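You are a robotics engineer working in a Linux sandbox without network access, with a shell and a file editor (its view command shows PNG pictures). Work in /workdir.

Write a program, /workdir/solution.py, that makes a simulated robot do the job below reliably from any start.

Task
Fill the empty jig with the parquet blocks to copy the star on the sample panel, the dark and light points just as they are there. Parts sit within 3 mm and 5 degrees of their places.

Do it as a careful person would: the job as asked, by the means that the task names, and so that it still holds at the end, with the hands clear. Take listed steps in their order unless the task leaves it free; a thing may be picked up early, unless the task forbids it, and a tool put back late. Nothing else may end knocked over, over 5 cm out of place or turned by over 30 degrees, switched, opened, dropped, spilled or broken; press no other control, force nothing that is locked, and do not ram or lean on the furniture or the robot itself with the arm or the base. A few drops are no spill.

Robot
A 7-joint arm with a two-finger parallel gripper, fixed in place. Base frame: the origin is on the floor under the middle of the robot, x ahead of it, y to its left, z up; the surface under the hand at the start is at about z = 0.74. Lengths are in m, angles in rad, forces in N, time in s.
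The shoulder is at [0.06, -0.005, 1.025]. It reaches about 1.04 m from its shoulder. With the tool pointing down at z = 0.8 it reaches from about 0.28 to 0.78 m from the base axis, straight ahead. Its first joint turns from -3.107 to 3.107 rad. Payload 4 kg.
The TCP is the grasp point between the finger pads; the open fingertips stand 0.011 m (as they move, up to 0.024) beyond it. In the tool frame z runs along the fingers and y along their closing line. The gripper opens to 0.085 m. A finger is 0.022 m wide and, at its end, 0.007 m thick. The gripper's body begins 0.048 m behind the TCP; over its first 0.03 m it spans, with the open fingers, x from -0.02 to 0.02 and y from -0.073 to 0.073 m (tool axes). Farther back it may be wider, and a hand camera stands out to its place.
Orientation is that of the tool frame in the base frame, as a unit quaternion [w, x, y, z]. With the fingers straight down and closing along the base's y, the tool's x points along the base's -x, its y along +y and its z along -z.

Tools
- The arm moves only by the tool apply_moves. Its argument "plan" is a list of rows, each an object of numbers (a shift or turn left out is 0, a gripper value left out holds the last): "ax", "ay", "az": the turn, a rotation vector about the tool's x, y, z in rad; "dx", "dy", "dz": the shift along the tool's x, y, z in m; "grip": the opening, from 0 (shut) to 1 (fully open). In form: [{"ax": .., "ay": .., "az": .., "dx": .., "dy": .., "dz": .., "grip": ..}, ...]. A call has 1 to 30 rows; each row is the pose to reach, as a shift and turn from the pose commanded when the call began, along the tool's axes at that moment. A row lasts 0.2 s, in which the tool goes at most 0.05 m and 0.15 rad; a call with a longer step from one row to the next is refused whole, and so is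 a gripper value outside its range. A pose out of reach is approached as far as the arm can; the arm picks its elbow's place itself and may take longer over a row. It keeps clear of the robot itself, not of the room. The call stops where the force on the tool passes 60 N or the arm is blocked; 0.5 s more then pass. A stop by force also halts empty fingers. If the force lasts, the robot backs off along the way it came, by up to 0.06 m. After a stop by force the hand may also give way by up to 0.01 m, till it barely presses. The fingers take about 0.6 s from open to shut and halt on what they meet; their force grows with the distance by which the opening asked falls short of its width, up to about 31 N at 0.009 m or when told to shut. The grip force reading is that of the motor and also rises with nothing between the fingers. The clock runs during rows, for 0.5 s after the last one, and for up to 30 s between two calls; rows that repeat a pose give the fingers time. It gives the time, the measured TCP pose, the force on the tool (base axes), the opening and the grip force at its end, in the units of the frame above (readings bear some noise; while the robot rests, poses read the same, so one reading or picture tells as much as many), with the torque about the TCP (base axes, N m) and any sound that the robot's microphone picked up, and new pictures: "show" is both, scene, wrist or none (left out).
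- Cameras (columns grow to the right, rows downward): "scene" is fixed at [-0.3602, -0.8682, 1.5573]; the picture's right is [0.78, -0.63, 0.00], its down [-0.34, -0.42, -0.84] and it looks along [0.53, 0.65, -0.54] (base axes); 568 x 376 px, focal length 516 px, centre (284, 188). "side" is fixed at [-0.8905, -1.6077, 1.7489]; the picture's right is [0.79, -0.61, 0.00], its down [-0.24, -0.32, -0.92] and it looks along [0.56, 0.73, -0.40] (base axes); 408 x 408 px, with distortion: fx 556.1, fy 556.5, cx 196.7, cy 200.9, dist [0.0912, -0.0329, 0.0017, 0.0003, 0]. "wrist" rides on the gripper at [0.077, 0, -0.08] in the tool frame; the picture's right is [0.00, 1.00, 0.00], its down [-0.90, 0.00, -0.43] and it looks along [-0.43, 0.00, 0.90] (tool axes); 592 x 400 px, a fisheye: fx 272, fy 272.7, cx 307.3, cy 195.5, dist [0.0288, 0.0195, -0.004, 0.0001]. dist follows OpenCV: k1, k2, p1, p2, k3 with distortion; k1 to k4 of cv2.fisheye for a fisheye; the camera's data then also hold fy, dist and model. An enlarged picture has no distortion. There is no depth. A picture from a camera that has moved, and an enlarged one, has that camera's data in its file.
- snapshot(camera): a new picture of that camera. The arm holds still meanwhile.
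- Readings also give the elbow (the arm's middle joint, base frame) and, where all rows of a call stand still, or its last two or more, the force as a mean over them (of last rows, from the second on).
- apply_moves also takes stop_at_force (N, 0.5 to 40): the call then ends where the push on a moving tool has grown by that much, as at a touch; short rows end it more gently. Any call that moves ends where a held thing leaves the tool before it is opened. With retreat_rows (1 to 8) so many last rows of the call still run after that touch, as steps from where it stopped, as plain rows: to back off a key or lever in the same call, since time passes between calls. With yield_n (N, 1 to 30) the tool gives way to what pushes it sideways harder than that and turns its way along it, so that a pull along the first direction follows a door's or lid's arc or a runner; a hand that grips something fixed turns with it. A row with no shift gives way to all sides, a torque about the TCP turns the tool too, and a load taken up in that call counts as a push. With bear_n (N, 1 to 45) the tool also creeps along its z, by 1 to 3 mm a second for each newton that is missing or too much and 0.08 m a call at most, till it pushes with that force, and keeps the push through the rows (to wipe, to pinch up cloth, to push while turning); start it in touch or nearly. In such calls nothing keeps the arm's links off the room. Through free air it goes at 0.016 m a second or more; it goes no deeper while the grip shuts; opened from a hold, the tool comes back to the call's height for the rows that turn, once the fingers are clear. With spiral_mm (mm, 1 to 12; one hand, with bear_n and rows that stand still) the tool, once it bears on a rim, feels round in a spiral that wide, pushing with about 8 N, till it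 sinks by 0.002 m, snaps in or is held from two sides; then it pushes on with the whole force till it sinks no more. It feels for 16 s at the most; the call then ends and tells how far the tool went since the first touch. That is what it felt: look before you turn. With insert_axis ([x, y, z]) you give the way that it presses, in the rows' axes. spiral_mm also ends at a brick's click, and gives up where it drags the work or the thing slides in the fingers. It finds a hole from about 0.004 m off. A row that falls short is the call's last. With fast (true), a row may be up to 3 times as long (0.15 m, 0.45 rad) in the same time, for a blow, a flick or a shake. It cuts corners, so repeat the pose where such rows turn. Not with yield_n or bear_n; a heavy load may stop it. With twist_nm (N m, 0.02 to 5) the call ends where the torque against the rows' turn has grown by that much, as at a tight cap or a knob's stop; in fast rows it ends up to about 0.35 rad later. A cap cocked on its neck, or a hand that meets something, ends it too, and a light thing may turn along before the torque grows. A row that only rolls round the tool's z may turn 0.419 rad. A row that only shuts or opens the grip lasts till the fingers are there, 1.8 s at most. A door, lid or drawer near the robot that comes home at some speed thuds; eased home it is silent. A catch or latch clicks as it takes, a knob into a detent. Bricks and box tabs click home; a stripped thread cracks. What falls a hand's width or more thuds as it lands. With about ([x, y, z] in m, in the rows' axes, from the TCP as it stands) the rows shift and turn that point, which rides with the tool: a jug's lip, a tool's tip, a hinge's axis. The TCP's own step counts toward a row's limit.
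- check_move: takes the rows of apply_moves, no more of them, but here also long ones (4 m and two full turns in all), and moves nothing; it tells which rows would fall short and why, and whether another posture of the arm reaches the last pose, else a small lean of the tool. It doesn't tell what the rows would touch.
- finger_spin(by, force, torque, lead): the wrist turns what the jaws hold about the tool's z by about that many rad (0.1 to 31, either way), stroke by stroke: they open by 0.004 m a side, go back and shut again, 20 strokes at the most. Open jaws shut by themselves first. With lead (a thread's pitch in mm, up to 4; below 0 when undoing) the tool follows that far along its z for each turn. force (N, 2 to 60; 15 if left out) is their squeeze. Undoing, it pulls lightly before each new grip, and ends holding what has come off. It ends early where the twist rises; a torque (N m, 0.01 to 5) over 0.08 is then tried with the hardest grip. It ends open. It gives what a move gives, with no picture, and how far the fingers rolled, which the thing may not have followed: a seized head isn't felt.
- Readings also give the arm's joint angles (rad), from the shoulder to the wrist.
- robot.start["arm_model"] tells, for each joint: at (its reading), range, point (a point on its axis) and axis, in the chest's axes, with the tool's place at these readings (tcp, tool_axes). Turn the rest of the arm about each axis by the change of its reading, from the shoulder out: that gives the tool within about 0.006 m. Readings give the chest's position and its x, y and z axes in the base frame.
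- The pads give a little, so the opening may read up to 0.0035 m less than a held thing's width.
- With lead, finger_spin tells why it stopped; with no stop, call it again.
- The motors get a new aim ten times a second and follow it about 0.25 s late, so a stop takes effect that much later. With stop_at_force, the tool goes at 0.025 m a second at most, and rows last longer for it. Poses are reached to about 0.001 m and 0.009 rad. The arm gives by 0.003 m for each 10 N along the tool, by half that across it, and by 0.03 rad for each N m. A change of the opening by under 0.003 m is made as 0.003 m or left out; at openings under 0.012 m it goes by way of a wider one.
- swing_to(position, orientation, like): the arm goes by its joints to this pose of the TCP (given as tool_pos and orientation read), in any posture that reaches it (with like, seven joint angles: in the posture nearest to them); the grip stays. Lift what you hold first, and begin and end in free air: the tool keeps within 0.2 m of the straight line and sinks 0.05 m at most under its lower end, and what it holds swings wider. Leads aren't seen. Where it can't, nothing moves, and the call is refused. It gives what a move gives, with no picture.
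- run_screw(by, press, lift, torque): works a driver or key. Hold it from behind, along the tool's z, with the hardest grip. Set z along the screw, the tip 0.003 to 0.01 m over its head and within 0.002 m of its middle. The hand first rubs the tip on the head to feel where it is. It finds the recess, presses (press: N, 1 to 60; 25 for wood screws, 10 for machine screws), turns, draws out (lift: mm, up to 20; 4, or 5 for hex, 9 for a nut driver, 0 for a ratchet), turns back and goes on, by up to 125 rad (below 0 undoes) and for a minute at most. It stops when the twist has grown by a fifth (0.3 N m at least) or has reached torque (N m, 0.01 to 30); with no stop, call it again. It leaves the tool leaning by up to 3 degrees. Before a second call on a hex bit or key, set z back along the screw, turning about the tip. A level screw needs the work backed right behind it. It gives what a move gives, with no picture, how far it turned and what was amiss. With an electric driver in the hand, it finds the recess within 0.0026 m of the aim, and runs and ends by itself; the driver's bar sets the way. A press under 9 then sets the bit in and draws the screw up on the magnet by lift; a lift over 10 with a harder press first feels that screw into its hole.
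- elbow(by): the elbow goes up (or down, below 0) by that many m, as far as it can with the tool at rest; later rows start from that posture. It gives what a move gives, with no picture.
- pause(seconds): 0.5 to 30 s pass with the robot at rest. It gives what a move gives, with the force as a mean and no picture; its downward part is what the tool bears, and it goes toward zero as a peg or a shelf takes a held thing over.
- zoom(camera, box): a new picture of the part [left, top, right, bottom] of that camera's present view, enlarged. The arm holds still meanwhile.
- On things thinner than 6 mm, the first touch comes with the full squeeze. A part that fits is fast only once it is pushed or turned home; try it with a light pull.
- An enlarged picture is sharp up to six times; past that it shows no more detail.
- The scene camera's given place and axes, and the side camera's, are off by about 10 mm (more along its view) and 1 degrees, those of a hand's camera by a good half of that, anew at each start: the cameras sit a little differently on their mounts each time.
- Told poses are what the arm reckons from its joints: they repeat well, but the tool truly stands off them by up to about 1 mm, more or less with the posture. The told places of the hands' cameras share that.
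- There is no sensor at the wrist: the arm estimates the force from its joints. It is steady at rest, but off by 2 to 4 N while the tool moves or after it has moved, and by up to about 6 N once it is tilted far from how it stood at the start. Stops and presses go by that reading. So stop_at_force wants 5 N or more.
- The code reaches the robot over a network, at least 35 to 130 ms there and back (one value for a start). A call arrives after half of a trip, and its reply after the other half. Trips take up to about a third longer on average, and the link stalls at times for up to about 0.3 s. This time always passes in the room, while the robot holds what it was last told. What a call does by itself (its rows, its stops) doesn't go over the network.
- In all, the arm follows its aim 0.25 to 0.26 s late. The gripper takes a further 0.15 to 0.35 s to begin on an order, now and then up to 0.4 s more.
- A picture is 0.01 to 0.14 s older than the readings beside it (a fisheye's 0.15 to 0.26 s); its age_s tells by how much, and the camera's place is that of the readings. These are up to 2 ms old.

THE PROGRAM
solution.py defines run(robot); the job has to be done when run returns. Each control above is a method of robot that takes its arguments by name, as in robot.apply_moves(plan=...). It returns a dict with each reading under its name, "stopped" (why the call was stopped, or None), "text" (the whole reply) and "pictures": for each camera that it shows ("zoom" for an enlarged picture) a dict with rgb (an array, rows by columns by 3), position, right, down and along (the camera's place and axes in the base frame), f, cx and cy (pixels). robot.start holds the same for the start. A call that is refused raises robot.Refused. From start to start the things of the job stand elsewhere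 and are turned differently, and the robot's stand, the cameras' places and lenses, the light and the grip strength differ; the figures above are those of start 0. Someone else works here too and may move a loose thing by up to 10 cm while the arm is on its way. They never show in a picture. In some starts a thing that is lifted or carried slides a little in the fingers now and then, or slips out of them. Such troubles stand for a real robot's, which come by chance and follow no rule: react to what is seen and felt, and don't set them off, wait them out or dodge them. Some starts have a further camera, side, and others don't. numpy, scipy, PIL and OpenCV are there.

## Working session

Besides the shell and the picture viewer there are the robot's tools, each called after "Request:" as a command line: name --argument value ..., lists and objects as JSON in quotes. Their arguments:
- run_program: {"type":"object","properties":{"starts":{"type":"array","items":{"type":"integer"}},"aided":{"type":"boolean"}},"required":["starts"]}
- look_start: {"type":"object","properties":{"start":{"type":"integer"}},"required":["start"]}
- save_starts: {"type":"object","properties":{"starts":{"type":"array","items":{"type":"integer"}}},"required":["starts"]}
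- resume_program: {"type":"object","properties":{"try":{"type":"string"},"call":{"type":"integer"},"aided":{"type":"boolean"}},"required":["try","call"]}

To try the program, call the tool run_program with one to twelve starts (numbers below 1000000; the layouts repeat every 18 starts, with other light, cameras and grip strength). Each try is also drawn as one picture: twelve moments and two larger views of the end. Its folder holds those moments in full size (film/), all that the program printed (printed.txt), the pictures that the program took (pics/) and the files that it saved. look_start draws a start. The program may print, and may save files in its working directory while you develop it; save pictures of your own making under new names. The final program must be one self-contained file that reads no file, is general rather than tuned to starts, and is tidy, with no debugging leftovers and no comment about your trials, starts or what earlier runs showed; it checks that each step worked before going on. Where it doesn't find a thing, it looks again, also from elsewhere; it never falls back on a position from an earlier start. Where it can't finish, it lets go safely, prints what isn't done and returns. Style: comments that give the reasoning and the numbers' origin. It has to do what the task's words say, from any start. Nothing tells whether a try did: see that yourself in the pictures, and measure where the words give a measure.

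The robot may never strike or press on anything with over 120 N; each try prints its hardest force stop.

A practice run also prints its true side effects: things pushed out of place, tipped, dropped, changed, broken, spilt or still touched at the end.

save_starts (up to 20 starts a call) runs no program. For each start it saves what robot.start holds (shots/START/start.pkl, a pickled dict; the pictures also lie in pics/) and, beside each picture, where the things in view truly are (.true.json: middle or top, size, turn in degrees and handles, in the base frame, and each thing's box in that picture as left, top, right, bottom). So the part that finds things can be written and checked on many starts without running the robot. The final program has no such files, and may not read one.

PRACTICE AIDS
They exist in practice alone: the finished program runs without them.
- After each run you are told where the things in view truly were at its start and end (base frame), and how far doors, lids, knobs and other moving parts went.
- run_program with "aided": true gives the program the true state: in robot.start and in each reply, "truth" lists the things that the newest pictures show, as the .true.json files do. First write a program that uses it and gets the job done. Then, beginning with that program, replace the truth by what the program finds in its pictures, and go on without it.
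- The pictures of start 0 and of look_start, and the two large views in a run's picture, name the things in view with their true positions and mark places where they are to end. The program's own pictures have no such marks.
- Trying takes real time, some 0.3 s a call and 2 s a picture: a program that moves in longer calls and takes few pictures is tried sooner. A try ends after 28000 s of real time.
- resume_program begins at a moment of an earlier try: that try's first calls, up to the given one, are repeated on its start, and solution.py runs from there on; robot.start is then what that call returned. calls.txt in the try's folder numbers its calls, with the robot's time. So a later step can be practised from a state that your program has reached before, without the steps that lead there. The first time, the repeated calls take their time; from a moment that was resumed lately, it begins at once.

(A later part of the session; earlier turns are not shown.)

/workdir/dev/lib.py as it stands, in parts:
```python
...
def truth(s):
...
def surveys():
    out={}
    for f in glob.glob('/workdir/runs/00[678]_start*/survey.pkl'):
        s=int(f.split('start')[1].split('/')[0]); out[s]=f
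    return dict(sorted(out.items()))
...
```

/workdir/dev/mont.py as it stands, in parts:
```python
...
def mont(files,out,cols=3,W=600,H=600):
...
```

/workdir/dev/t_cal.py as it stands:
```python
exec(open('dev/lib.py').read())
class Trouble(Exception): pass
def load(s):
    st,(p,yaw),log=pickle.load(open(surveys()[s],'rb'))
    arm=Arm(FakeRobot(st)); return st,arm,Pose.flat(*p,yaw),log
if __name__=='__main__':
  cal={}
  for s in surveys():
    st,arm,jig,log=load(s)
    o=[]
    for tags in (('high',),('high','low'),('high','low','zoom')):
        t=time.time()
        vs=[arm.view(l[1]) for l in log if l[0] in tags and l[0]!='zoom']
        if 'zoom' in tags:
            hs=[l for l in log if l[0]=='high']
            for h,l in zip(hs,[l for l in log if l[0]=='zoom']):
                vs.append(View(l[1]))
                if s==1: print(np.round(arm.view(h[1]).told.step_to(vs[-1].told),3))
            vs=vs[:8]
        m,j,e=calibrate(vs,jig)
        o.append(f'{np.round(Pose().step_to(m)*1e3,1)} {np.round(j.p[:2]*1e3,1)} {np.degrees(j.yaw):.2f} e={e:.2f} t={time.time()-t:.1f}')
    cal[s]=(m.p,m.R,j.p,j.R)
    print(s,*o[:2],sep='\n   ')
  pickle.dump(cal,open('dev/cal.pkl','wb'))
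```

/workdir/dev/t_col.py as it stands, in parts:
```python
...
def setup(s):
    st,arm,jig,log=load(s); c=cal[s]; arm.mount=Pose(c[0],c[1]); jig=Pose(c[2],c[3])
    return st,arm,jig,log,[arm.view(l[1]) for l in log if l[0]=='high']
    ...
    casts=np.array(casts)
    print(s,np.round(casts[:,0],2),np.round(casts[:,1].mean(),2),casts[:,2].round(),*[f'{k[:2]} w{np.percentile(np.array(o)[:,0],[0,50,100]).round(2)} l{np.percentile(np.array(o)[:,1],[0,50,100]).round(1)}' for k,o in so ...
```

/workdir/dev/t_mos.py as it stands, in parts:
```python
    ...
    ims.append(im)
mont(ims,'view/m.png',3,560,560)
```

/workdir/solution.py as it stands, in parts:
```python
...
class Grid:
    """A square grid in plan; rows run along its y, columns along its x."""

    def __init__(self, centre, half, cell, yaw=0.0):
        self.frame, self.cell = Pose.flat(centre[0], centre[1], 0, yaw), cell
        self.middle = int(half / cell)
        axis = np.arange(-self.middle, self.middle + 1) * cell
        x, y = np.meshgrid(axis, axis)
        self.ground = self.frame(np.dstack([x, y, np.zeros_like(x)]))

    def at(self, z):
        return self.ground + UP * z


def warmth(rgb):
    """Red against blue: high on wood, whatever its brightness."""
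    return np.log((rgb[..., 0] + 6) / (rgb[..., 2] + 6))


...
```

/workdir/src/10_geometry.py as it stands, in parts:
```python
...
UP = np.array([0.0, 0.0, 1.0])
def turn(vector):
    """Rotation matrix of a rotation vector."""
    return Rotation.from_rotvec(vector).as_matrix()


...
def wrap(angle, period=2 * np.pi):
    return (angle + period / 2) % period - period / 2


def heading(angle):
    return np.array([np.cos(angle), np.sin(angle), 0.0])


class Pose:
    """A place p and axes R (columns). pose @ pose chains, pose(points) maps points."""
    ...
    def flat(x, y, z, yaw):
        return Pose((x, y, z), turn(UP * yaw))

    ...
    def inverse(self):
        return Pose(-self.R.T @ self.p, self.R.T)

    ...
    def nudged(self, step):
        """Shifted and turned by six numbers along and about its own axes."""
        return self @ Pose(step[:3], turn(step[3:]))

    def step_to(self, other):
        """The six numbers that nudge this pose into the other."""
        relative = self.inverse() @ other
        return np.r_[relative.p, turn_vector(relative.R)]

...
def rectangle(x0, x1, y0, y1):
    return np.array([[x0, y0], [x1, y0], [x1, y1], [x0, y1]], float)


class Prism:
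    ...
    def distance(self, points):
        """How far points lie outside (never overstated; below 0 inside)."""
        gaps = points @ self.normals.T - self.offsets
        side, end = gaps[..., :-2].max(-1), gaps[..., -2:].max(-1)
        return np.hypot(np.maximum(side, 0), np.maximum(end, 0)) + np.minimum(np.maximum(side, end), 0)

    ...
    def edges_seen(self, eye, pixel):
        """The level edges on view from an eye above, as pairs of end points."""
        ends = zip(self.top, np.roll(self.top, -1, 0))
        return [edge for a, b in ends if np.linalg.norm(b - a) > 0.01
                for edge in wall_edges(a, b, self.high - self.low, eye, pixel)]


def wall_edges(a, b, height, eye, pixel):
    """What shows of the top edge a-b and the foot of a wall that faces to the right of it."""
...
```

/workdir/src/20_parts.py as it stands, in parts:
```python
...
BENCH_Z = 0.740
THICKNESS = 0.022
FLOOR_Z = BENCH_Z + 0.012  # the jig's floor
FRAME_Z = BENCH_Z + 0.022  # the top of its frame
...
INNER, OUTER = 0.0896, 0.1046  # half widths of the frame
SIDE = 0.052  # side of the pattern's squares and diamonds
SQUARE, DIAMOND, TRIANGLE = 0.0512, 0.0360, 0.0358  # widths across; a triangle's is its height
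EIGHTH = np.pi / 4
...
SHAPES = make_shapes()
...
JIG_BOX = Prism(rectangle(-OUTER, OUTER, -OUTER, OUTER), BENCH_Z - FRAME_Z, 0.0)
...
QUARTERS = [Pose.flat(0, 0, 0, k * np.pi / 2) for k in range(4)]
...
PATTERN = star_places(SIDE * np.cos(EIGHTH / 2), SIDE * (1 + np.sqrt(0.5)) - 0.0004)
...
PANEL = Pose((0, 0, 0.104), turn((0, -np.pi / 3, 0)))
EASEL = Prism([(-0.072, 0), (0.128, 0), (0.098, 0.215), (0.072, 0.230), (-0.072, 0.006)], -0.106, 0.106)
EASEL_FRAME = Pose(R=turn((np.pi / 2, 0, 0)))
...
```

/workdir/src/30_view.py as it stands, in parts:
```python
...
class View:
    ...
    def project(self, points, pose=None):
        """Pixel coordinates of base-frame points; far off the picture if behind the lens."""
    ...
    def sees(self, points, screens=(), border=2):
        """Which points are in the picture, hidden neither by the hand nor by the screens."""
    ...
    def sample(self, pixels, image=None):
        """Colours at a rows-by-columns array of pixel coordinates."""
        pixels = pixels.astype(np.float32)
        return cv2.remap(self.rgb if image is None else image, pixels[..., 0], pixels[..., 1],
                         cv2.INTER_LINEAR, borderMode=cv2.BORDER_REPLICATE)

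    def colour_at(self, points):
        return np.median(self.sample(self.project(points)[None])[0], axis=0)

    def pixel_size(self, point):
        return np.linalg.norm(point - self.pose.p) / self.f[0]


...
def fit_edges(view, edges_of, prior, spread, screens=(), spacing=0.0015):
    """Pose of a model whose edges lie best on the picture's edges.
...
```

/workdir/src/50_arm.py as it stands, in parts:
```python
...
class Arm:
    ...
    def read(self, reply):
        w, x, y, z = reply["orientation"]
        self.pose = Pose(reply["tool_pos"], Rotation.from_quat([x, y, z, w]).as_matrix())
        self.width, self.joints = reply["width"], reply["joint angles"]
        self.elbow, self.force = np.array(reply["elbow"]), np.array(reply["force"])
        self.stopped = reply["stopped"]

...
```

```bash
cd /workdir && cat > src/40_find.py <<'EOF'
# ---------------------------------------------------------------- finding things

class Grid:
    """A square grid in plan; rows run along its y, columns along its x."""

    def __init__(self, centre, half, cell, yaw=0.0):
        self.frame, self.cell = Pose.flat(centre[0], centre[1], 0, yaw), cell
        self.middle = int(half / cell)
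        axis = np.arange(-self.middle, self.middle + 1) * cell
        x, y = np.meshgrid(axis, axis)
        self.ground = self.frame(np.dstack([x, y, np.zeros_like(x)]))

    def at(self, z):
        return self.ground + UP * z


def warmth(rgb):
    """Red against blue: high on wood, whatever its brightness."""
    return np.log((rgb[..., 0] + 6) / (rgb[..., 2] + 6))


def lightness(rgb):
    return np.log(rgb.mean(-1) + 6)


def ramp(value, low, high):
    return np.clip((value - low) / (high - low), 0, 1)


def find_jig(view, near, reach):
    """A score and the rough pose of the jig: a square ring of wood round a bare floor."""
    cell, best = 0.004, (0.0, None)
    wood = (warmth(view.rgb) + 0.3 * lightness(view.rgb)).astype(np.float32)
    ring = int(round((INNER + OUTER) / 2 / cell))
    for yaw in np.radians(np.arange(0, 90, 5)):
        points = Grid(near, reach + 2 * OUTER, cell, yaw).at(FRAME_Z)
        seen = view.sees(points).astype(np.float32)
        image = view.sample(view.project(points), wood)
        total = []
        for axis, size in ((0, (2 * ring - 8, 3)), (1, (3, 2 * ring - 8))):
            share = cv2.blur(seen, size)
            bar = cv2.blur(image * seen, size) / np.maximum(share, 1e-3)
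            ridge = (bar - np.maximum(np.roll(bar, 5, axis), np.roll(bar, -5, axis))).clip(0, 0.4)
            ridge *= np.minimum(np.roll(share, 5, axis), np.roll(share, -5, axis)) > 0.3
            total += [np.roll(ridge, way * ring, axis) for way in (1, -1)]
        score = np.sort(total, 0)[:3].mean(0)  # the best side is left out: single bars abound
        index = np.unravel_index(score.argmax(), score.shape)
        if score[index] > best[0]:
            best = (float(score[index]), Pose.flat(*points[index], yaw))
    return best


def jig_edges(eye, pixel):
    rim = np.c_[rectangle(-INNER, INNER, -INNER, INNER), np.zeros(4)]
    inside = [edge for a, b in zip(rim, np.roll(rim, 1, 0))
              for edge in wall_edges(a, b, FRAME_Z - FLOOR_Z, eye, pixel)]
    return JIG_BOX.edges_seen(eye, pixel) + inside


def calibrate(views, jig):
    """The hand camera's mount and the jig's pose that agree best with pictures from all round."""
    priors = []
    for view in views:
        rough = find_jig(view, jig.p, 0.05)[1] or jig
        priors.append(Pose.flat(*rough.p, jig.yaw + wrap(rough.yaw - jig.yaw, np.pi / 2)))
    # The first spread covers the search's steps and the lens's told place, worst along its view.
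    for spread in ((0.006, 0.006, 0.025, 0.02, 0.02, 0.07), (0.003, 0.003, 0.004, 0.01, 0.01, 0.01)):
        fits = [fit_edges(view, jig_edges, prior, spread, spacing=0.003) for view, prior in zip(views, priors)]
        sightings = [(view, view.project(pose(JIG_BOX.top))) for view, (pose, quality) in zip(views, fits)
                     if quality > 0.6]
        if len(sightings) < 3:
            raise Trouble("the jig could not be measured")

        def misses(x):
            corners, mount = jig.nudged(np.r_[x[:2], 0, 0, 0, x[2]])(JIG_BOX.top), Pose().nudged(x[3:])
            errors = [(view.project(corners, view.told @ mount) - pixels) * view.pixel_size(jig.p)
                      for view, pixels in sightings]
            return np.r_[np.ravel(errors) / 0.0005, x[3:6] / 0.006, x[6:] / 0.012]

        x = least_squares(misses, np.zeros(9), loss="soft_l1", x_scale=0.001).x
        jig, mount = jig.nudged(np.r_[x[:2], 0, 0, 0, x[2]]), Pose().nudged(x[3:])
        priors = [jig] * len(views)
        for view in views:
            view.pose = view.told @ mount
    return mount, jig


def star_edges(eye, pixel):
    """The seams round the sample's points, which are laid without gaps."""
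    top = SHAPES["dark"].prism.top * SIDE * np.sin(EIGHTH) / DIAMOND
    return [(pose(a), pose(b)) for _, pose in PATTERN[8:]
            for a, b in zip(top, np.roll(top, -1, 0)) if np.linalg.norm(b - a) > 0.01]


def find_easel(view, near):
    """Pose of the sample's easel and the fit's quality: a star of pale and dark wood in oak."""
    grid = Grid(near, 0.5, 0.006)
    spots = PANEL(np.array([pose([along, 0, 0]) for kind, pose in PATTERN
                            for along in ((-0.02, 0.02) if kind == "dark" else (0.0,))]))
    colours = [view.sample(view.project(grid.at(BENCH_Z + spot[2]))) for spot in spots]
    layers = np.array([(warmth(rgb), lightness(rgb)) for rgb in colours])
    guesses = []
    for yaw in np.radians(np.arange(0, 360, 6)):
        shifts = np.rint(spots @ turn(UP * yaw).T / grid.cell).astype(int)
        warm, light = np.stack([np.roll(layer, (-y, -x), (1, 2)) for layer, (x, y, _) in zip(layers, shifts)], 1)
        oak = warm[:8].mean(0) - warm[:8].std(0) - warm[8:].mean(0)
        inner, outer = light[8::2], light[9::2]
        score = np.minimum(oak, (inner + outer).std(0) / 2 - np.abs(inner - outer).mean(0))
        index = np.unravel_index(score.argmax(), score.shape)
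        guesses.append((score[index], Pose.flat(*grid.at(BENCH_Z)[index], yaw)))
    fits = [fit_edges(view, star_edges, guess @ PANEL, (0.012, 0.012, 0.012, 0.1, 0.02, 0.06), spacing=0.003)
            for score, guess in sorted(guesses, key=lambda guess: -guess[0])[:3] if score > 0.15]
    panel, quality = max(fits, key=lambda fit: fit[1], default=(PANEL, 0.0))
    easel = panel @ PANEL.inverse()
    return Pose.flat(*easel.p[:2], BENCH_Z, easel.yaw), quality


def read_sample(view, easel):
    """The kinds of the star's eight points, or None unless four are plainly darker than the rest."""
    spots = [(easel @ PANEL @ pose)(SHAPES["dark"].prism.top * 0.4) for _, pose in PATTERN[8:]]
    if not view.sees(np.vstack(spots)).all():
        return None
    light = np.array([lightness(view.colour_at(points)) for points in spots])
    darker, lighter = np.sort(light)[3:5]
    return ["dark" if value <= darker else "light" for value in light] if lighter - darker > 0.3 else None


def find_bench(views, jig):
    """For each of the jig's four sides: how far off the dark mat ends, and the warmth beyond."""
    grid = Grid(jig.p, 0.7, 0.004, jig.yaw)
    points, sums = grid.at(BENCH_Z), 0.0
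    for view in views:
        rgb = view.sample(view.project(points))
        usable = view.sees(points) & (warmth(rgb) < 0.2)  # wood does not mark the bench's end
        light, warm, usable = (np.array([np.rot90(image, k) for k in range(4)])
                               for image in (lightness(rgb), warmth(rgb), usable))
        both = usable[..., 4:] & usable[..., :-4]
        rise = (light[..., 4:] - light[..., :-4]).clip(-0.1, 0.3)
        sums = sums + np.array([(value * both).sum(1) for value in (rise, warm[..., 4:], 1.0)])
    reach = (np.arange(sums.shape[2]) + 2 - grid.middle) * grid.cell
    rise = gaussian_filter1d(sums[0] / (sums[2] + 60), 1.0, axis=1) * (reach > OUTER + 0.03)
    if rise.max(1).min() < 0.05:
        raise Trouble("the bench's edges could not be made out")
    return [(reach[end], warm[end] / count[end]) for end, warm, count in zip(rise.argmax(1), sums[1], sums[2])]


class Block:
    def __init__(self, kind, pose):
        self.kind, self.pose, self.shape = kind, pose, SHAPES[kind]

    @property
    def solid(self):
        return self.shape.prism, self.pose

    @property
    def corners(self):
        return self.pose(self.shape.prism.corners)


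def footprints(views, grid, screens):
    """How surely a piece of wood as thick as a block lies on each cell of the bench.

    A block's image, cast on the planes of its top and of its foot, overlaps just in its footprint.
    """
    planes = [grid.at(BENCH_Z + THICKNESS - 0.001), grid.at(BENCH_Z + 0.001)]
    total = count = np.zeros(grid.ground.shape[:2])
    for view in views:
        seen = view.sees(planes[0], screens) & view.sees(planes[1])
        if not seen.any():
            continue
        pixels = [view.project(plane) for plane in planes]
        warm, light = warmth(view.rgb), lightness(view.rgb)
        light[warm < -0.2] = np.percentile(view.sample(pixels[1], light)[seen], 30)  # blue is no wood
        ground = view.sample(pixels[1], light)
        ground[~seen] = np.median(ground[seen])
        coarse = cv2.resize(ground, None, fx=grid.cell / 0.015, fy=grid.cell / 0.015, interpolation=cv2.INTER_AREA)
        mat = cv2.resize(median_filter(coarse, 9), ground.shape[::-1])
        # Oak and walnut are warmer than the grey mat (by 0.22 at least), and their blurred edge
        # lies at half their warmth. Maple may bleach out, but is lighter by 0.6 at least.
        warm /= np.maximum(0.55 * cv2.dilate(warm, np.ones((7, 7))), 0.16)
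        wood = [np.maximum(ramp(view.sample(at, warm), 0.7, 1.3), ramp(view.sample(at, light) - mat, 0.35, 0.55))
                for at in pixels]
        weight = seen / np.linalg.norm(planes[0] - view.pose.p, axis=2) ** 6  # near views count most
        total, count = total + weight * np.minimum(*wood), count + weight
    return ((total + 0.004) / (count + 0.01)).astype(np.float32)


def outline_matches(image, grid, kind):
    """(score, block) wherever the kind's outline is filled with wood and a band round it is not."""
    shape = SHAPES[kind]
    stencil = Grid((0, 0), shape.radius + 0.008, grid.cell).at(-THICKNESS / 2)
    best, best_yaw = np.full(image.shape, -1, np.float32), np.zeros(image.shape)
    for yaw in np.arange(0, shape.period - 0.01, np.pi / 24):
        outside = shape.prism.distance(stencil @ turn(UP * yaw))
        inside, band = outside < -0.001, (outside > 0.001) & (outside < 0.007)
        score = cv2.filter2D(image, -1, (inside / inside.sum() - band / band.sum()).astype(np.float32))
        best_yaw[score > best] = yaw
        best = np.maximum(best, score)
    peaks = np.argwhere((best > 0.45) & (best == cv2.dilate(best, np.ones((7, 7)))))
    tops = grid.at(BENCH_Z + THICKNESS)
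    return [(best[i, j], Block(kind, Pose.flat(*tops[i, j], grid.frame.yaw + best_yaw[i, j]))) for i, j in peaks]


def wood_of(view, block):
    """Which wood a block's top is of: oak is by far the warmest, maple far lighter than the mat."""
    colour = view.colour_at(block.pose(block.shape.prism.top * 0.4))
    around = block.pose(np.array([heading(angle) * (block.shape.radius + 0.02) for angle in np.arange(0, 6.2, 0.3)]))
    contrast = lightness(colour) - np.percentile(lightness(view.sample(view.project(around)[None])), 35)
    block.colour = (round(float(warmth(colour)), 2), round(float(contrast), 2))
    if block.shape is not SHAPES["dark"]:
        return "oak" if warmth(colour) > 0.4 else None
    if contrast > 0.55:
        return "light" if warmth(colour) < 0.5 else None
    return "dark" if 0.15 < warmth(colour) < 0.8 else None


def find_blocks(views, grid, screens, plausible):
    """The blocks that lie flat on the bench within the grid, best first."""
    image, found = footprints(views, grid, screens), []
    for score, block in [match for kind in ("square", "triangle", "dark") for match in outline_matches(image, grid, kind)]:
        witnesses = [view for view in views if view.sees(block.corners, screens).mean() > 0.7]
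        if not witnesses or not plausible(block):
            continue
        view = min(witnesses, key=lambda view: view.pixel_size(block.pose.p))
        block.pose, quality = fit_edges(view, block.shape.prism.edges_seen, block.pose,
                                        (0.005, 0.005, 0, 0, 0, 0.13), screens)
        wood = wood_of(view, block)
        block.score = (round(float(score), 2), round(quality, 2))
        if wood and quality > 0.5:
            block.kind = block.kind if wood == "oak" else wood
            # A triangle also fits into the corner of a larger block, so it yields to a close rival.
            found.append((score + quality - 0.1 * (block.kind == "triangle"), block))
    blocks = []
    for merit, block in sorted(found, key=lambda match: -match[0]):
        if merit > 1.2 and all(np.linalg.norm(block.pose.p - other.pose.p) > 0.032 for other in blocks):
            blocks.append(block)
    return blocks


EOF
cat > dev/t_blk.py <<'EOF'
exec(open('dev/t_col.py').read().split("if __name__=='__main__':\n  for")[0])
def balanced(vs,jig):
    fl=np.mean([v.colour_at(jig(np.c_[rectangle(-.05,.05,-.05,.05),np.full(4,-.01)])) for v in vs],0)
    for v in vs: v.rgb=(v.rgb*(fl.mean()/fl)).astype(np.float32)
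if __name__=='__main__':
  for s in [int(a) for a in sys.argv[1:]] or surveys():
    st,arm,jig,log=load(s)
    zs=[arm.view(l[1]) for l in log if l[0]=='zoom']; vs=[arm.view(l[1]) for l in log if l[0]=='high']
    t=time.time(); m,j=calibrate(zs,jig); m2,j2=calibrate(vs,jig); arm.mount=m; jig=j
    vs=[arm.view(l[1]) for l in log if l[0]!='zoom']; balanced(vs[:4],jig)
    print(s,np.round(Pose().step_to(m)*1e3,1),np.round(m.step_to(m2)*1e3,1),np.round(j.step_to(j2)[[0,1,5]]*1e3,1),round(time.time()-t,1))
    if s%18==6: jig=jig@QUARTERS[3]
    es=[find_easel(v,jig.p) for v in vs[:4]]; e,q=max(es,key=lambda f:f[1])
    b=find_bench(vs[:4],jig)
    print('   easel',[(*(jig.inverse()@e).p[:2].round(3).tolist(),round(np.degrees((jig.inverse()@e).yaw)),round(q,2)) for e,q in es if q>0],[''.join(k[0] for k in r) for r in [read_sample(v,e) for v in vs] if r],np.round(b,2).ravel())
    scr=[(EASEL,e@EASEL_FRAME)]
    def plaus(bl):
        x,y,_=jig.inverse()(bl.pose.p); return -0.23<x<0.49 and -0.55<y<0.43 and max(abs(x),abs(y))>0.115
    t=time.time(); bl=find_blocks(vs,Grid(jig.p,0.6,0.0025,jig.yaw),scr,plaus); T=truth(s); good=[];bad=[]; col={}
    for b in bl:
        d=[np.linalg.norm((b.pose.p-p.p)[:2]) for k,p in T]; i=int(np.argmin(d)); k=T[i][0]
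        if d[i]<0.012 and k==b.kind: good.append((sum(b.score),d[i]*1e3,abs(np.degrees(wrap(b.pose.yaw-T[i][1].yaw,b.shape.period))))); col.setdefault(k[0],[]).append(b.colour[1])
        else: bad.append((b.kind[:2],b.score,b.colour,jig.inverse()(b.pose.p)[:2].round(2).tolist(),k[:2],round(d[i],3)))
    good=np.array(good)
    print('   found',len(good),'low',np.sort(good[:,0])[:2].round(2),'err',good[:,1:].max(0).round(1),'dark<',max(col['d']),'light>',min(col['l']),'false',bad,round(time.time()-t,1))
EOF
python3 dev/t_blk.py 2>&1 | sed 's/np.float64//g'
```

```text
1 [-1.7 -4.7  8.4 -2.4 -6.2 -2.7] [ 0.2  0.5 -0.1  0.7 -0.6  0.7] [ 0. -0. -1.] 5.2
   easel [(0.266, 0.005, 6, 1.0), (0.268, 0.004, 5, 1.0)] ['ddddllll', 'ddddllll', 'ddddllll'] [ 0.49  0.08  0.43  0.09  0.22  0.05  0.44 -0.13]
   found 16 low [1.53 1.56] err [4.2 1.5] dark< 0.04 light> 0.88 false [] 5.6
2 [ 0.   2.4 -2.   2.7  7.   3.3] [ 0.4 -0.4  0.1 -1.8 -0.6 -0. ] [-0.   0.   0.2] 4.5
   easel [(0.275, 0.055, -5, 1.0)] [] [ 0.49  0.06  0.43  0.09  0.22  0.06  0.44 -0.13]
Traceback (most recent call last):
  File "/workdir/dev/t_blk.py", line 25, in <module>
    print('   found',len(good),'low',np.sort(good[:,0])[:2].round(2),'err',good[:,1:].max(0).round(1),'dark<',max(col['d']),'light>',min(col['l']),'false',bad,round(time.time()-t,1))
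                                                                                                                  ~~~^^^^^
KeyError: 'd'
```

```bash
cd /workdir && cat > /tmp/a.py <<'EOF'
exec(open('dev/t_blk.py').read().split("if __name__=='__main__':\n  for")[0])
s=2
st,arm,jig,log,vs=setup(s)
vs=[arm.view(l[1]) for l in log if l[0]!='zoom']; balanced(vs[:4],jig)
for k,p in truth(s):
    b=Block(k,p); w=[v for v in vs if v.sees(b.corners).mean()>0.7]
    if w:
        v=min(w,key=lambda v:v.pixel_size(p.p)); print(k,vs.index(v),wood_of(v,b),b.colour,fit_edges(v,b.shape.prism.edges_seen,p,(0.005,0.005,0,0,0,0.13))[1])
mont([bgr(v) for v in vs],'view/m.png',4,444,300)
EOF
python3 /tmp/a.py
```

```text
dark 7 None (0.58, 2.33) 1.0
light 5 light (0.09, 0.63) 1.0
dark 7 dark (0.35, 0.11) 0.8181818181818182
light 4 light (0.31, 0.9) 0.9888888888888889
light 7 light (0.05, 0.58) 0.6833333333333333
dark 7 light (0.42, 2.5) 1.0
triangle 7 oak (1.08, 0.62) 1.0
triangle 5 oak (1.0, 0.8) 0.9485294117647058
triangle 2 oak (0.58, 0.28) 0.9788732394366197
square 7 oak (1.02, 0.69) 1.0
square 4 oak (0.93, 0.87) 0.9623655913978495
square 2 oak (1.05, 0.7) 1.0
square 3 oak (0.74, 0.43) 1.0
```

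View /workdir/view/m.png

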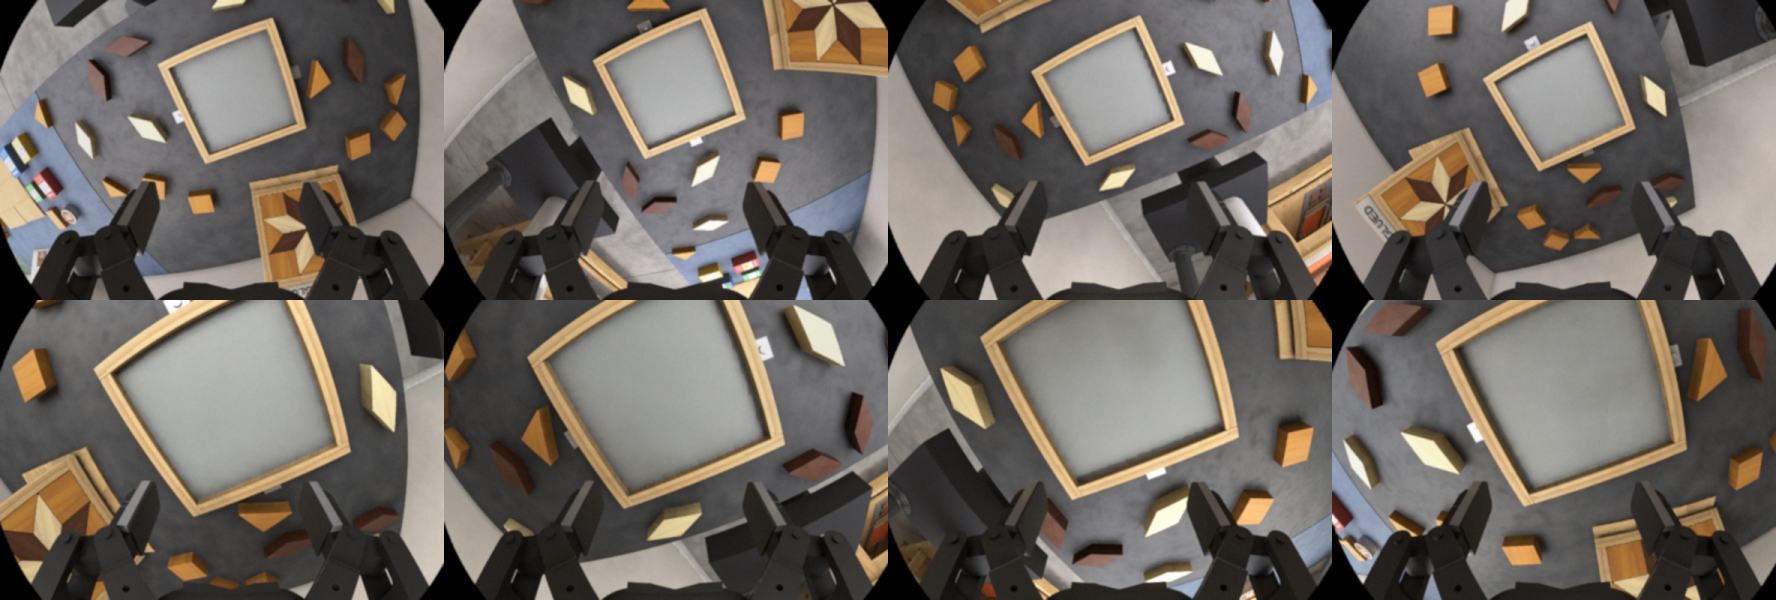

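```bash
cd /workdir && cat > /tmp/a.py <<'EOF'
exec(open('dev/t_blk.py').read().split("if __name__=='__main__':\n  for")[0])
o={}
for s in surveys():
    if s==15: continue
    st,arm,jig,log,vs=setup(s)
    vs=[arm.view(l[1]) for l in log if l[0]!='zoom']; balanced(vs,jig)
    for k,p in truth(s):
        b=Block(k,p)
        for v in vs:
            if v.sees(b.corners).mean()>0.9 and np.linalg.norm((v.pose.p-p.p)[:2])<1.2*(v.pose.p[2]-.76):
                c=v.colour_at(p(b.shape.prism.top*0.4)); o.setdefault(k,[]).append((np.log((c[0]+6)/(c[1]+6)),np.log((c[1]+6)/(c[2]+6)),c.mean()))
for k,v in o.items(): print(k,len(v),np.percentile(v,[0,1,50,99,100],axis=0).T.round(2).tolist())
EOF
python3 /tmp/a.py
```

```text
dark 194 [[0.2, 0.21, 0.38, 0.42, 0.42], [0.05, 0.05, 0.22, 0.26, 0.28], [49.46, 53.49, 76.85, 135.04, 142.27]]
light 192 [[-0.03, -0.03, 0.01, 0.12, 0.13], [-0.03, -0.02, 0.13, 0.28, 0.29], [156.05, 165.83, 229.67, 254.66, 254.89]]
triangle 180 [[0.08, 0.15, 0.36, 0.4, 0.4], [0.33, 0.33, 0.66, 0.71, 0.72], [97.42, 98.59, 144.43, 206.4, 210.34]]
square 190 [[0.06, 0.17, 0.36, 0.4, 0.4], [0.33, 0.34, 0.65, 0.7, 0.71], [96.77, 102.47, 145.92, 202.54, 214.02]]
```

```bash
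cd /workdir && python3 - <<'EOF'
s=open('src/40_find.py').read()
a=s.index("def wood_of"); b=s.index("def find_blocks")
s=s[:a]+'''def kind_by_colour(view, block):
    """The kind that a block's outline and the colour of its top make it, or None if they clash.

    Hues hold under any exposure: green exceeds blue by 0.33 or more (in logs) on oak and by
    under 0.3 on the others; red exceeds green by 0.2 or more on walnut, under 0.13 on maple.
    """
    red, green, blue = np.log(view.colour_at(block.pose(block.shape.prism.top * 0.4)) + 6)
    if block.kind in ("square", "triangle"):
        return block.kind if green - blue > 0.25 else None
    if green - blue > 0.42:
        return None
    return "dark" if red - green > 0.165 + 0.2 * (green - np.log(150)) else "light"


'''+s[b:]
s=s.replace('''        wood = wood_of(view, block)
''','''        block.kind = kind_by_colour(view, block)
''').replace('''        if wood and quality > 0.5:
            block.kind = block.kind if wood == "oak" else wood
''','''        if block.kind and quality > 0.5:
''')
s=s.replace('''    return [(reach[end], warm[end] / count[end]) for end, warm, count in zip(rise.argmax(1), sums[1], sums[2])]''','''    return [(reach[end], warm[end:end + 12].sum() / count[end:end + 12].sum())
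            for end, warm, count in zip(rise.argmax(1), sums[1], sums[2])]''')
open('src/40_find.py','w').write(s)
s=open('dev/t_blk.py').read().replace("; col.setdefault(k[0],[]).append(b.colour[1])","").replace("b.colour,","").replace("'dark<',max(col['d']),'light>',min(col['l']),","")
open('dev/t_blk.py','w').write(s)
EOF
python3 dev/t_blk.py 2>&1 | sed 's/np.float64//g'
```

```text
1 [-1.7 -4.7  8.4 -2.4 -6.2 -2.7] [ 0.2  0.5 -0.1  0.7 -0.6  0.7] [ 0. -0. -1.] 4.8
   easel [(0.266, 0.005, 6, 1.0), (0.268, 0.004, 5, 1.0)] ['ddddllll', 'ddddllll', 'ddddllll'] [ 0.49  0.08  0.43  0.09  0.22  0.05  0.44 -0.14]
   found 16 low [1.53 1.56] err [4.2 1.5] false [] 6.1
2 [ 0.   2.4 -2.   2.7  7.   3.3] [ 0.4 -0.4  0.1 -1.8 -0.6 -0. ] [-0.   0.   0.2] 4.8
   easel [(0.275, 0.055, -5, 1.0)] [] [ 0.49  0.07  0.43  0.09  0.22  0.06  0.44 -0.12]
   found 13 low [1.5  1.56] err [6.4 1. ] false [] 8.1
3 [-4.7  3.7 -2.9 -3.5 -0.9  1.4] [ 0.1 -0.  -0.1 -0.8  0.2 -0.9] [0.1 0.2 1.2] 5.8
   easel [(0.263, -0.016, 4, 1.0), (0.263, -0.015, 5, 1.0), (0.264, -0.016, 4, 1.0)] ['ddddllll', 'ddddllll'] [ 0.49  0.1   0.43  0.09  0.22  0.06  0.44 -0.12]
   found 14 low [1.51 1.56] err [4.7 1.4] false [] 8.3
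4 [ 4.3  0.5  2.3 -1.7  0.1 -0.5] [ 0.5  0.6 -0.1  0.8 -0.7 -0.6] [-0.   0.   0.2] 6.0
   easel [(0.286, 0.005, 18, 1.0), (0.286, 0.006, 19, 1.0)] [] [ 0.49  0.09  0.43  0.09  0.22  0.07  0.44 -0.14]
   found 13 low [1.52 1.57] err [7.8 1.6] false [('da', (0.61, 0.67), [-0.05, 0.29], 'li', (0.012))] 6.5
5 [ 6.6  0.1 -9.7  9.  -4.3 -3.7] [-0.3 -0.3  0.  -1.4  1.4 -0. ] [ 0.  -0.   0.1] 4.1
   easel [(0.058, 0.028, -125, 0.42), (0.251, 0.002, 3, 1.0)] ['ddddllll'] [ 0.49  0.09  0.43  0.09  0.22  0.07  0.44 -0.12]
   found 14 low [1.64 1.71] err [3.8 0.7] false [('tr', (0.8, 0.98), [-0.08, 0.34], 'li', (0.009)), ('tr', (0.7, 0.61), [-0.14, 0.26], 'li', (0.009))] 6.5
6 [  2.   -2.8 -11.    3.    5.3   2.2] [ 0.9  0.6 -0.1  0.8 -1.3 -1.4] [-0.1 -0.1  0.4] 4.6
   easel [(0.236, -0.001, 0, 1.0), (0.234, 0.001, 0, 1.0), (0.258, -0.011, 52, 0.44)] ['ddddllll'] [ 0.49  0.07  0.43  0.09  0.22  0.06  0.44 -0.13]
   found 16 low [1.53 1.62] err [4.3 1.2] false [] 5.2
7 [-0.3 -5.8  0.6 -0.9  3.8  0.4] [ 0.1  0.2  0.  -0.3 -0.   0.7] [ 0.1 -0.  -0.2] 3.5
   easel [(0.266, -0.016, 20, 1.0), (0.267, -0.017, 20, 1.0)] ['ddddllll'] [ 0.49  0.08  0.43  0.09  0.22  0.06  0.44 -0.16]
   found 16 low [1.5  1.53] err [10.9  3.3] false [] 5.4
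9 [-1.1  0.4 -6.8 -2.6  6.4  3.4] [ 0.3  0.5 -0.1  0.5  0.1 -0.2] [-0.1 -0.   0.3] 4.0
   easel [(0.261, 0.059, -2, 1.0), (0.261, 0.058, -2, 1.0), (0.262, 0.058, -1, 1.0)] ['ddddllll'] [ 0.49  0.09  0.43  0.08  0.22  0.06  0.44 -0.13]
   found 15 low [1.43 1.63] err [6.3 0.7] false [] 6.3
10 [-3.3 -2.1 -0.3  0.1 -5.3 -1.3] [-0.5 -0.1 -0.  -1.2  1.8  0.8] [-0.1  0.1  0.1] 5.2
   easel [(0.248, 0.027, 10, 1.0), (0.25, 0.026, 9, 1.0)] [] [ 0.48  0.09  0.43  0.09  0.22  0.06  0.44 -0.17]
   found 16 low [1.54 1.55] err [5.7 1.2] false [] 5.6
11 [ 1.5  3.6 -6.5  3.7 -1.9 -0.6] [ 0.  -0.5  0.1 -1.8  0.4  0.1] [ 0.  -0.   0.1] 4.5
   easel [(0.256, 0.098, 0, 1.0), (0.257, 0.099, 0, 1.0), (0.254, 0.095, -1, 1.0)] ['ddddllll', 'ddddllll'] [ 0.48  0.08  0.43  0.09  0.22  0.06  0.44 -0.13]
   found 14 low [1.37 1.61] err [4.5 1. ] false [] 5.5
12 [ 0.2  5.1  4.3 -0.6 -1.2  0. ] [ 0.7  0.5 -0.3  0.6 -1.  -1. ] [-0.   0.   0.4] 3.8
   easel [(0.066, -0.313, -22, 0.18), (0.067, 0.027, -123, 0.36)] ['ddllddll', 'ddllddll'] [ 0.49  0.08  0.43  0.09  0.22  0.06  0.44 -0.13]
   found 12 low [1.32 1.67] err [3.6 0.8] false [] 5.0
13 [  2.9  -2.8 -18.2   2.4   6.9   0.3] [-0.1 -0.4 -0.1 -2.   0.9 -1.1] [-0.2 -0.2  0.4] 4.5
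   easel [(-0.154, -0.498, 49, 0.31), (0.153, 0.105, -144, 0.52), (0.273, 0.067, 21, 1.0)] [] [ 0.49  0.07  0.43  0.09  0.22  0.05  0.44 -0.12]
   found 15 low [1.54 1.59] err [6.3 1.5] false [] 5.8
14 [ 2.3  1.7 -3.8  3.1 -0.9 -0.6] [-0.1  0.1 -0.2  0.   1.  -0.4] [0.1 0.  0. ] 3.5
   easel [(0.23, -0.037, 24, 1.0)] ['ddddllll'] [ 0.49  0.09  0.43  0.1   0.22  0.07  0.44 -0.13]
   found 14 low [1.41 1.63] err [5.4 1.3] false [] 5.3
15 [ 0.6 -0.5 -8.8  1.1 -0.6 -0.3] [ 0.1  0.4 -0.1  0.1  0.4  0.3] [ 0. -0. -0.] 3.6
   easel [(0.24, -0.011, 10, 1.0), (0.239, -0.008, 12, 1.0)] [] [ 0.49  0.09  0.43  0.1   0.22  0.07  0.44 -0.13]
   found 13 low [1.6  1.67] err [4.5 0.8] false [('tr', (0.75, 0.87), [-0.08, 0.39], 'li', (0.008)), ('tr', (0.59, 0.79), [-0.11, 0.25], 'da', (0.01))] 5.5
16 [-5.3 -1.8 -0.3 -0.3 -1.3 -0.1] [ 0.6  0.5 -0.1  0.5 -0.9  0. ] [-0.1 -0.  -0.4] 3.5
   easel [(0.271, -0.036, -13, 1.0), (0.27, -0.034, -13, 1.0), (0.27, -0.035, -13, 1.0)] ['ddddllll', 'ddddllll'] [ 0.48  0.1   0.43  0.09  0.22  0.06  0.44 -0.13]
   found 15 low [1.47 1.51] err [5.6 1.6] false [] 5.3
17 [ 2.1 -0.6 -0.6 -4.9  8.7  2.4] [ 0.1  0.7 -0.   1.2 -0.1  0.7] [-0.1  0.1 -0.8] 3.5
   easel [(0.259, -0.108, 25, 1.0), (-0.041, -0.529, 89, 0.61)] [] [ 0.49  0.09  0.43  0.09  0.22  0.06  0.44 -0.14]
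   found 14 low [1.52 1.63] err [5.2 1. ] false [] 5.3
18 [ 2.2  0.6  0.6  1.7  3.8 -0.3] [-0.3  0.1 -0.1 -0.4  1.   0.4] [0.1 0.1 0. ] 3.9
   easel [(0.241, 0.028, -4, 1.0), (0.085, 0.029, -115, 0.34), (0.241, 0.026, -5, 1.0)] [] [ 0.49  0.09  0.43  0.09  0.22  0.06  0.44 -0.14]
   found 14 low [1.67 1.71] err [5.6 1.3] false [] 5.6
20 [  9.8   1.5  -7.5   3.2 -11.3  -5. ] [-1.2  0.1 -0.1 -0.8  3.5  0.9] [-0.   0.  -0.4] 3.6
   easel [(0.289, 0.039, 56, 0.66)] [] [ 0.49  0.09  0.43  0.09  0.22  0.06  0.44 -0.13]
   found 14 low [1.58 1.59] err [7.7 0.7] false [] 5.2
26 [-2.3 -1.6  6.9 -1.4  7.1  3.8] [ 1.1  1.4 -0.2  3.3 -2.4 -1.2] [0.  0.  0.6] 3.5
   easel [(0.257, 0.017, -6, 1.0), (0.258, 0.018, -6, 1.0), (0.258, 0.016, -6, 1.0)] ['ddddllll', 'ddddllll'] [ 0.49  0.08  0.43  0.09  0.22  0.05  0.44 -0.17]
   found 16 low [1.55 1.62] err [5.4 0.7] false [] 5.1
```

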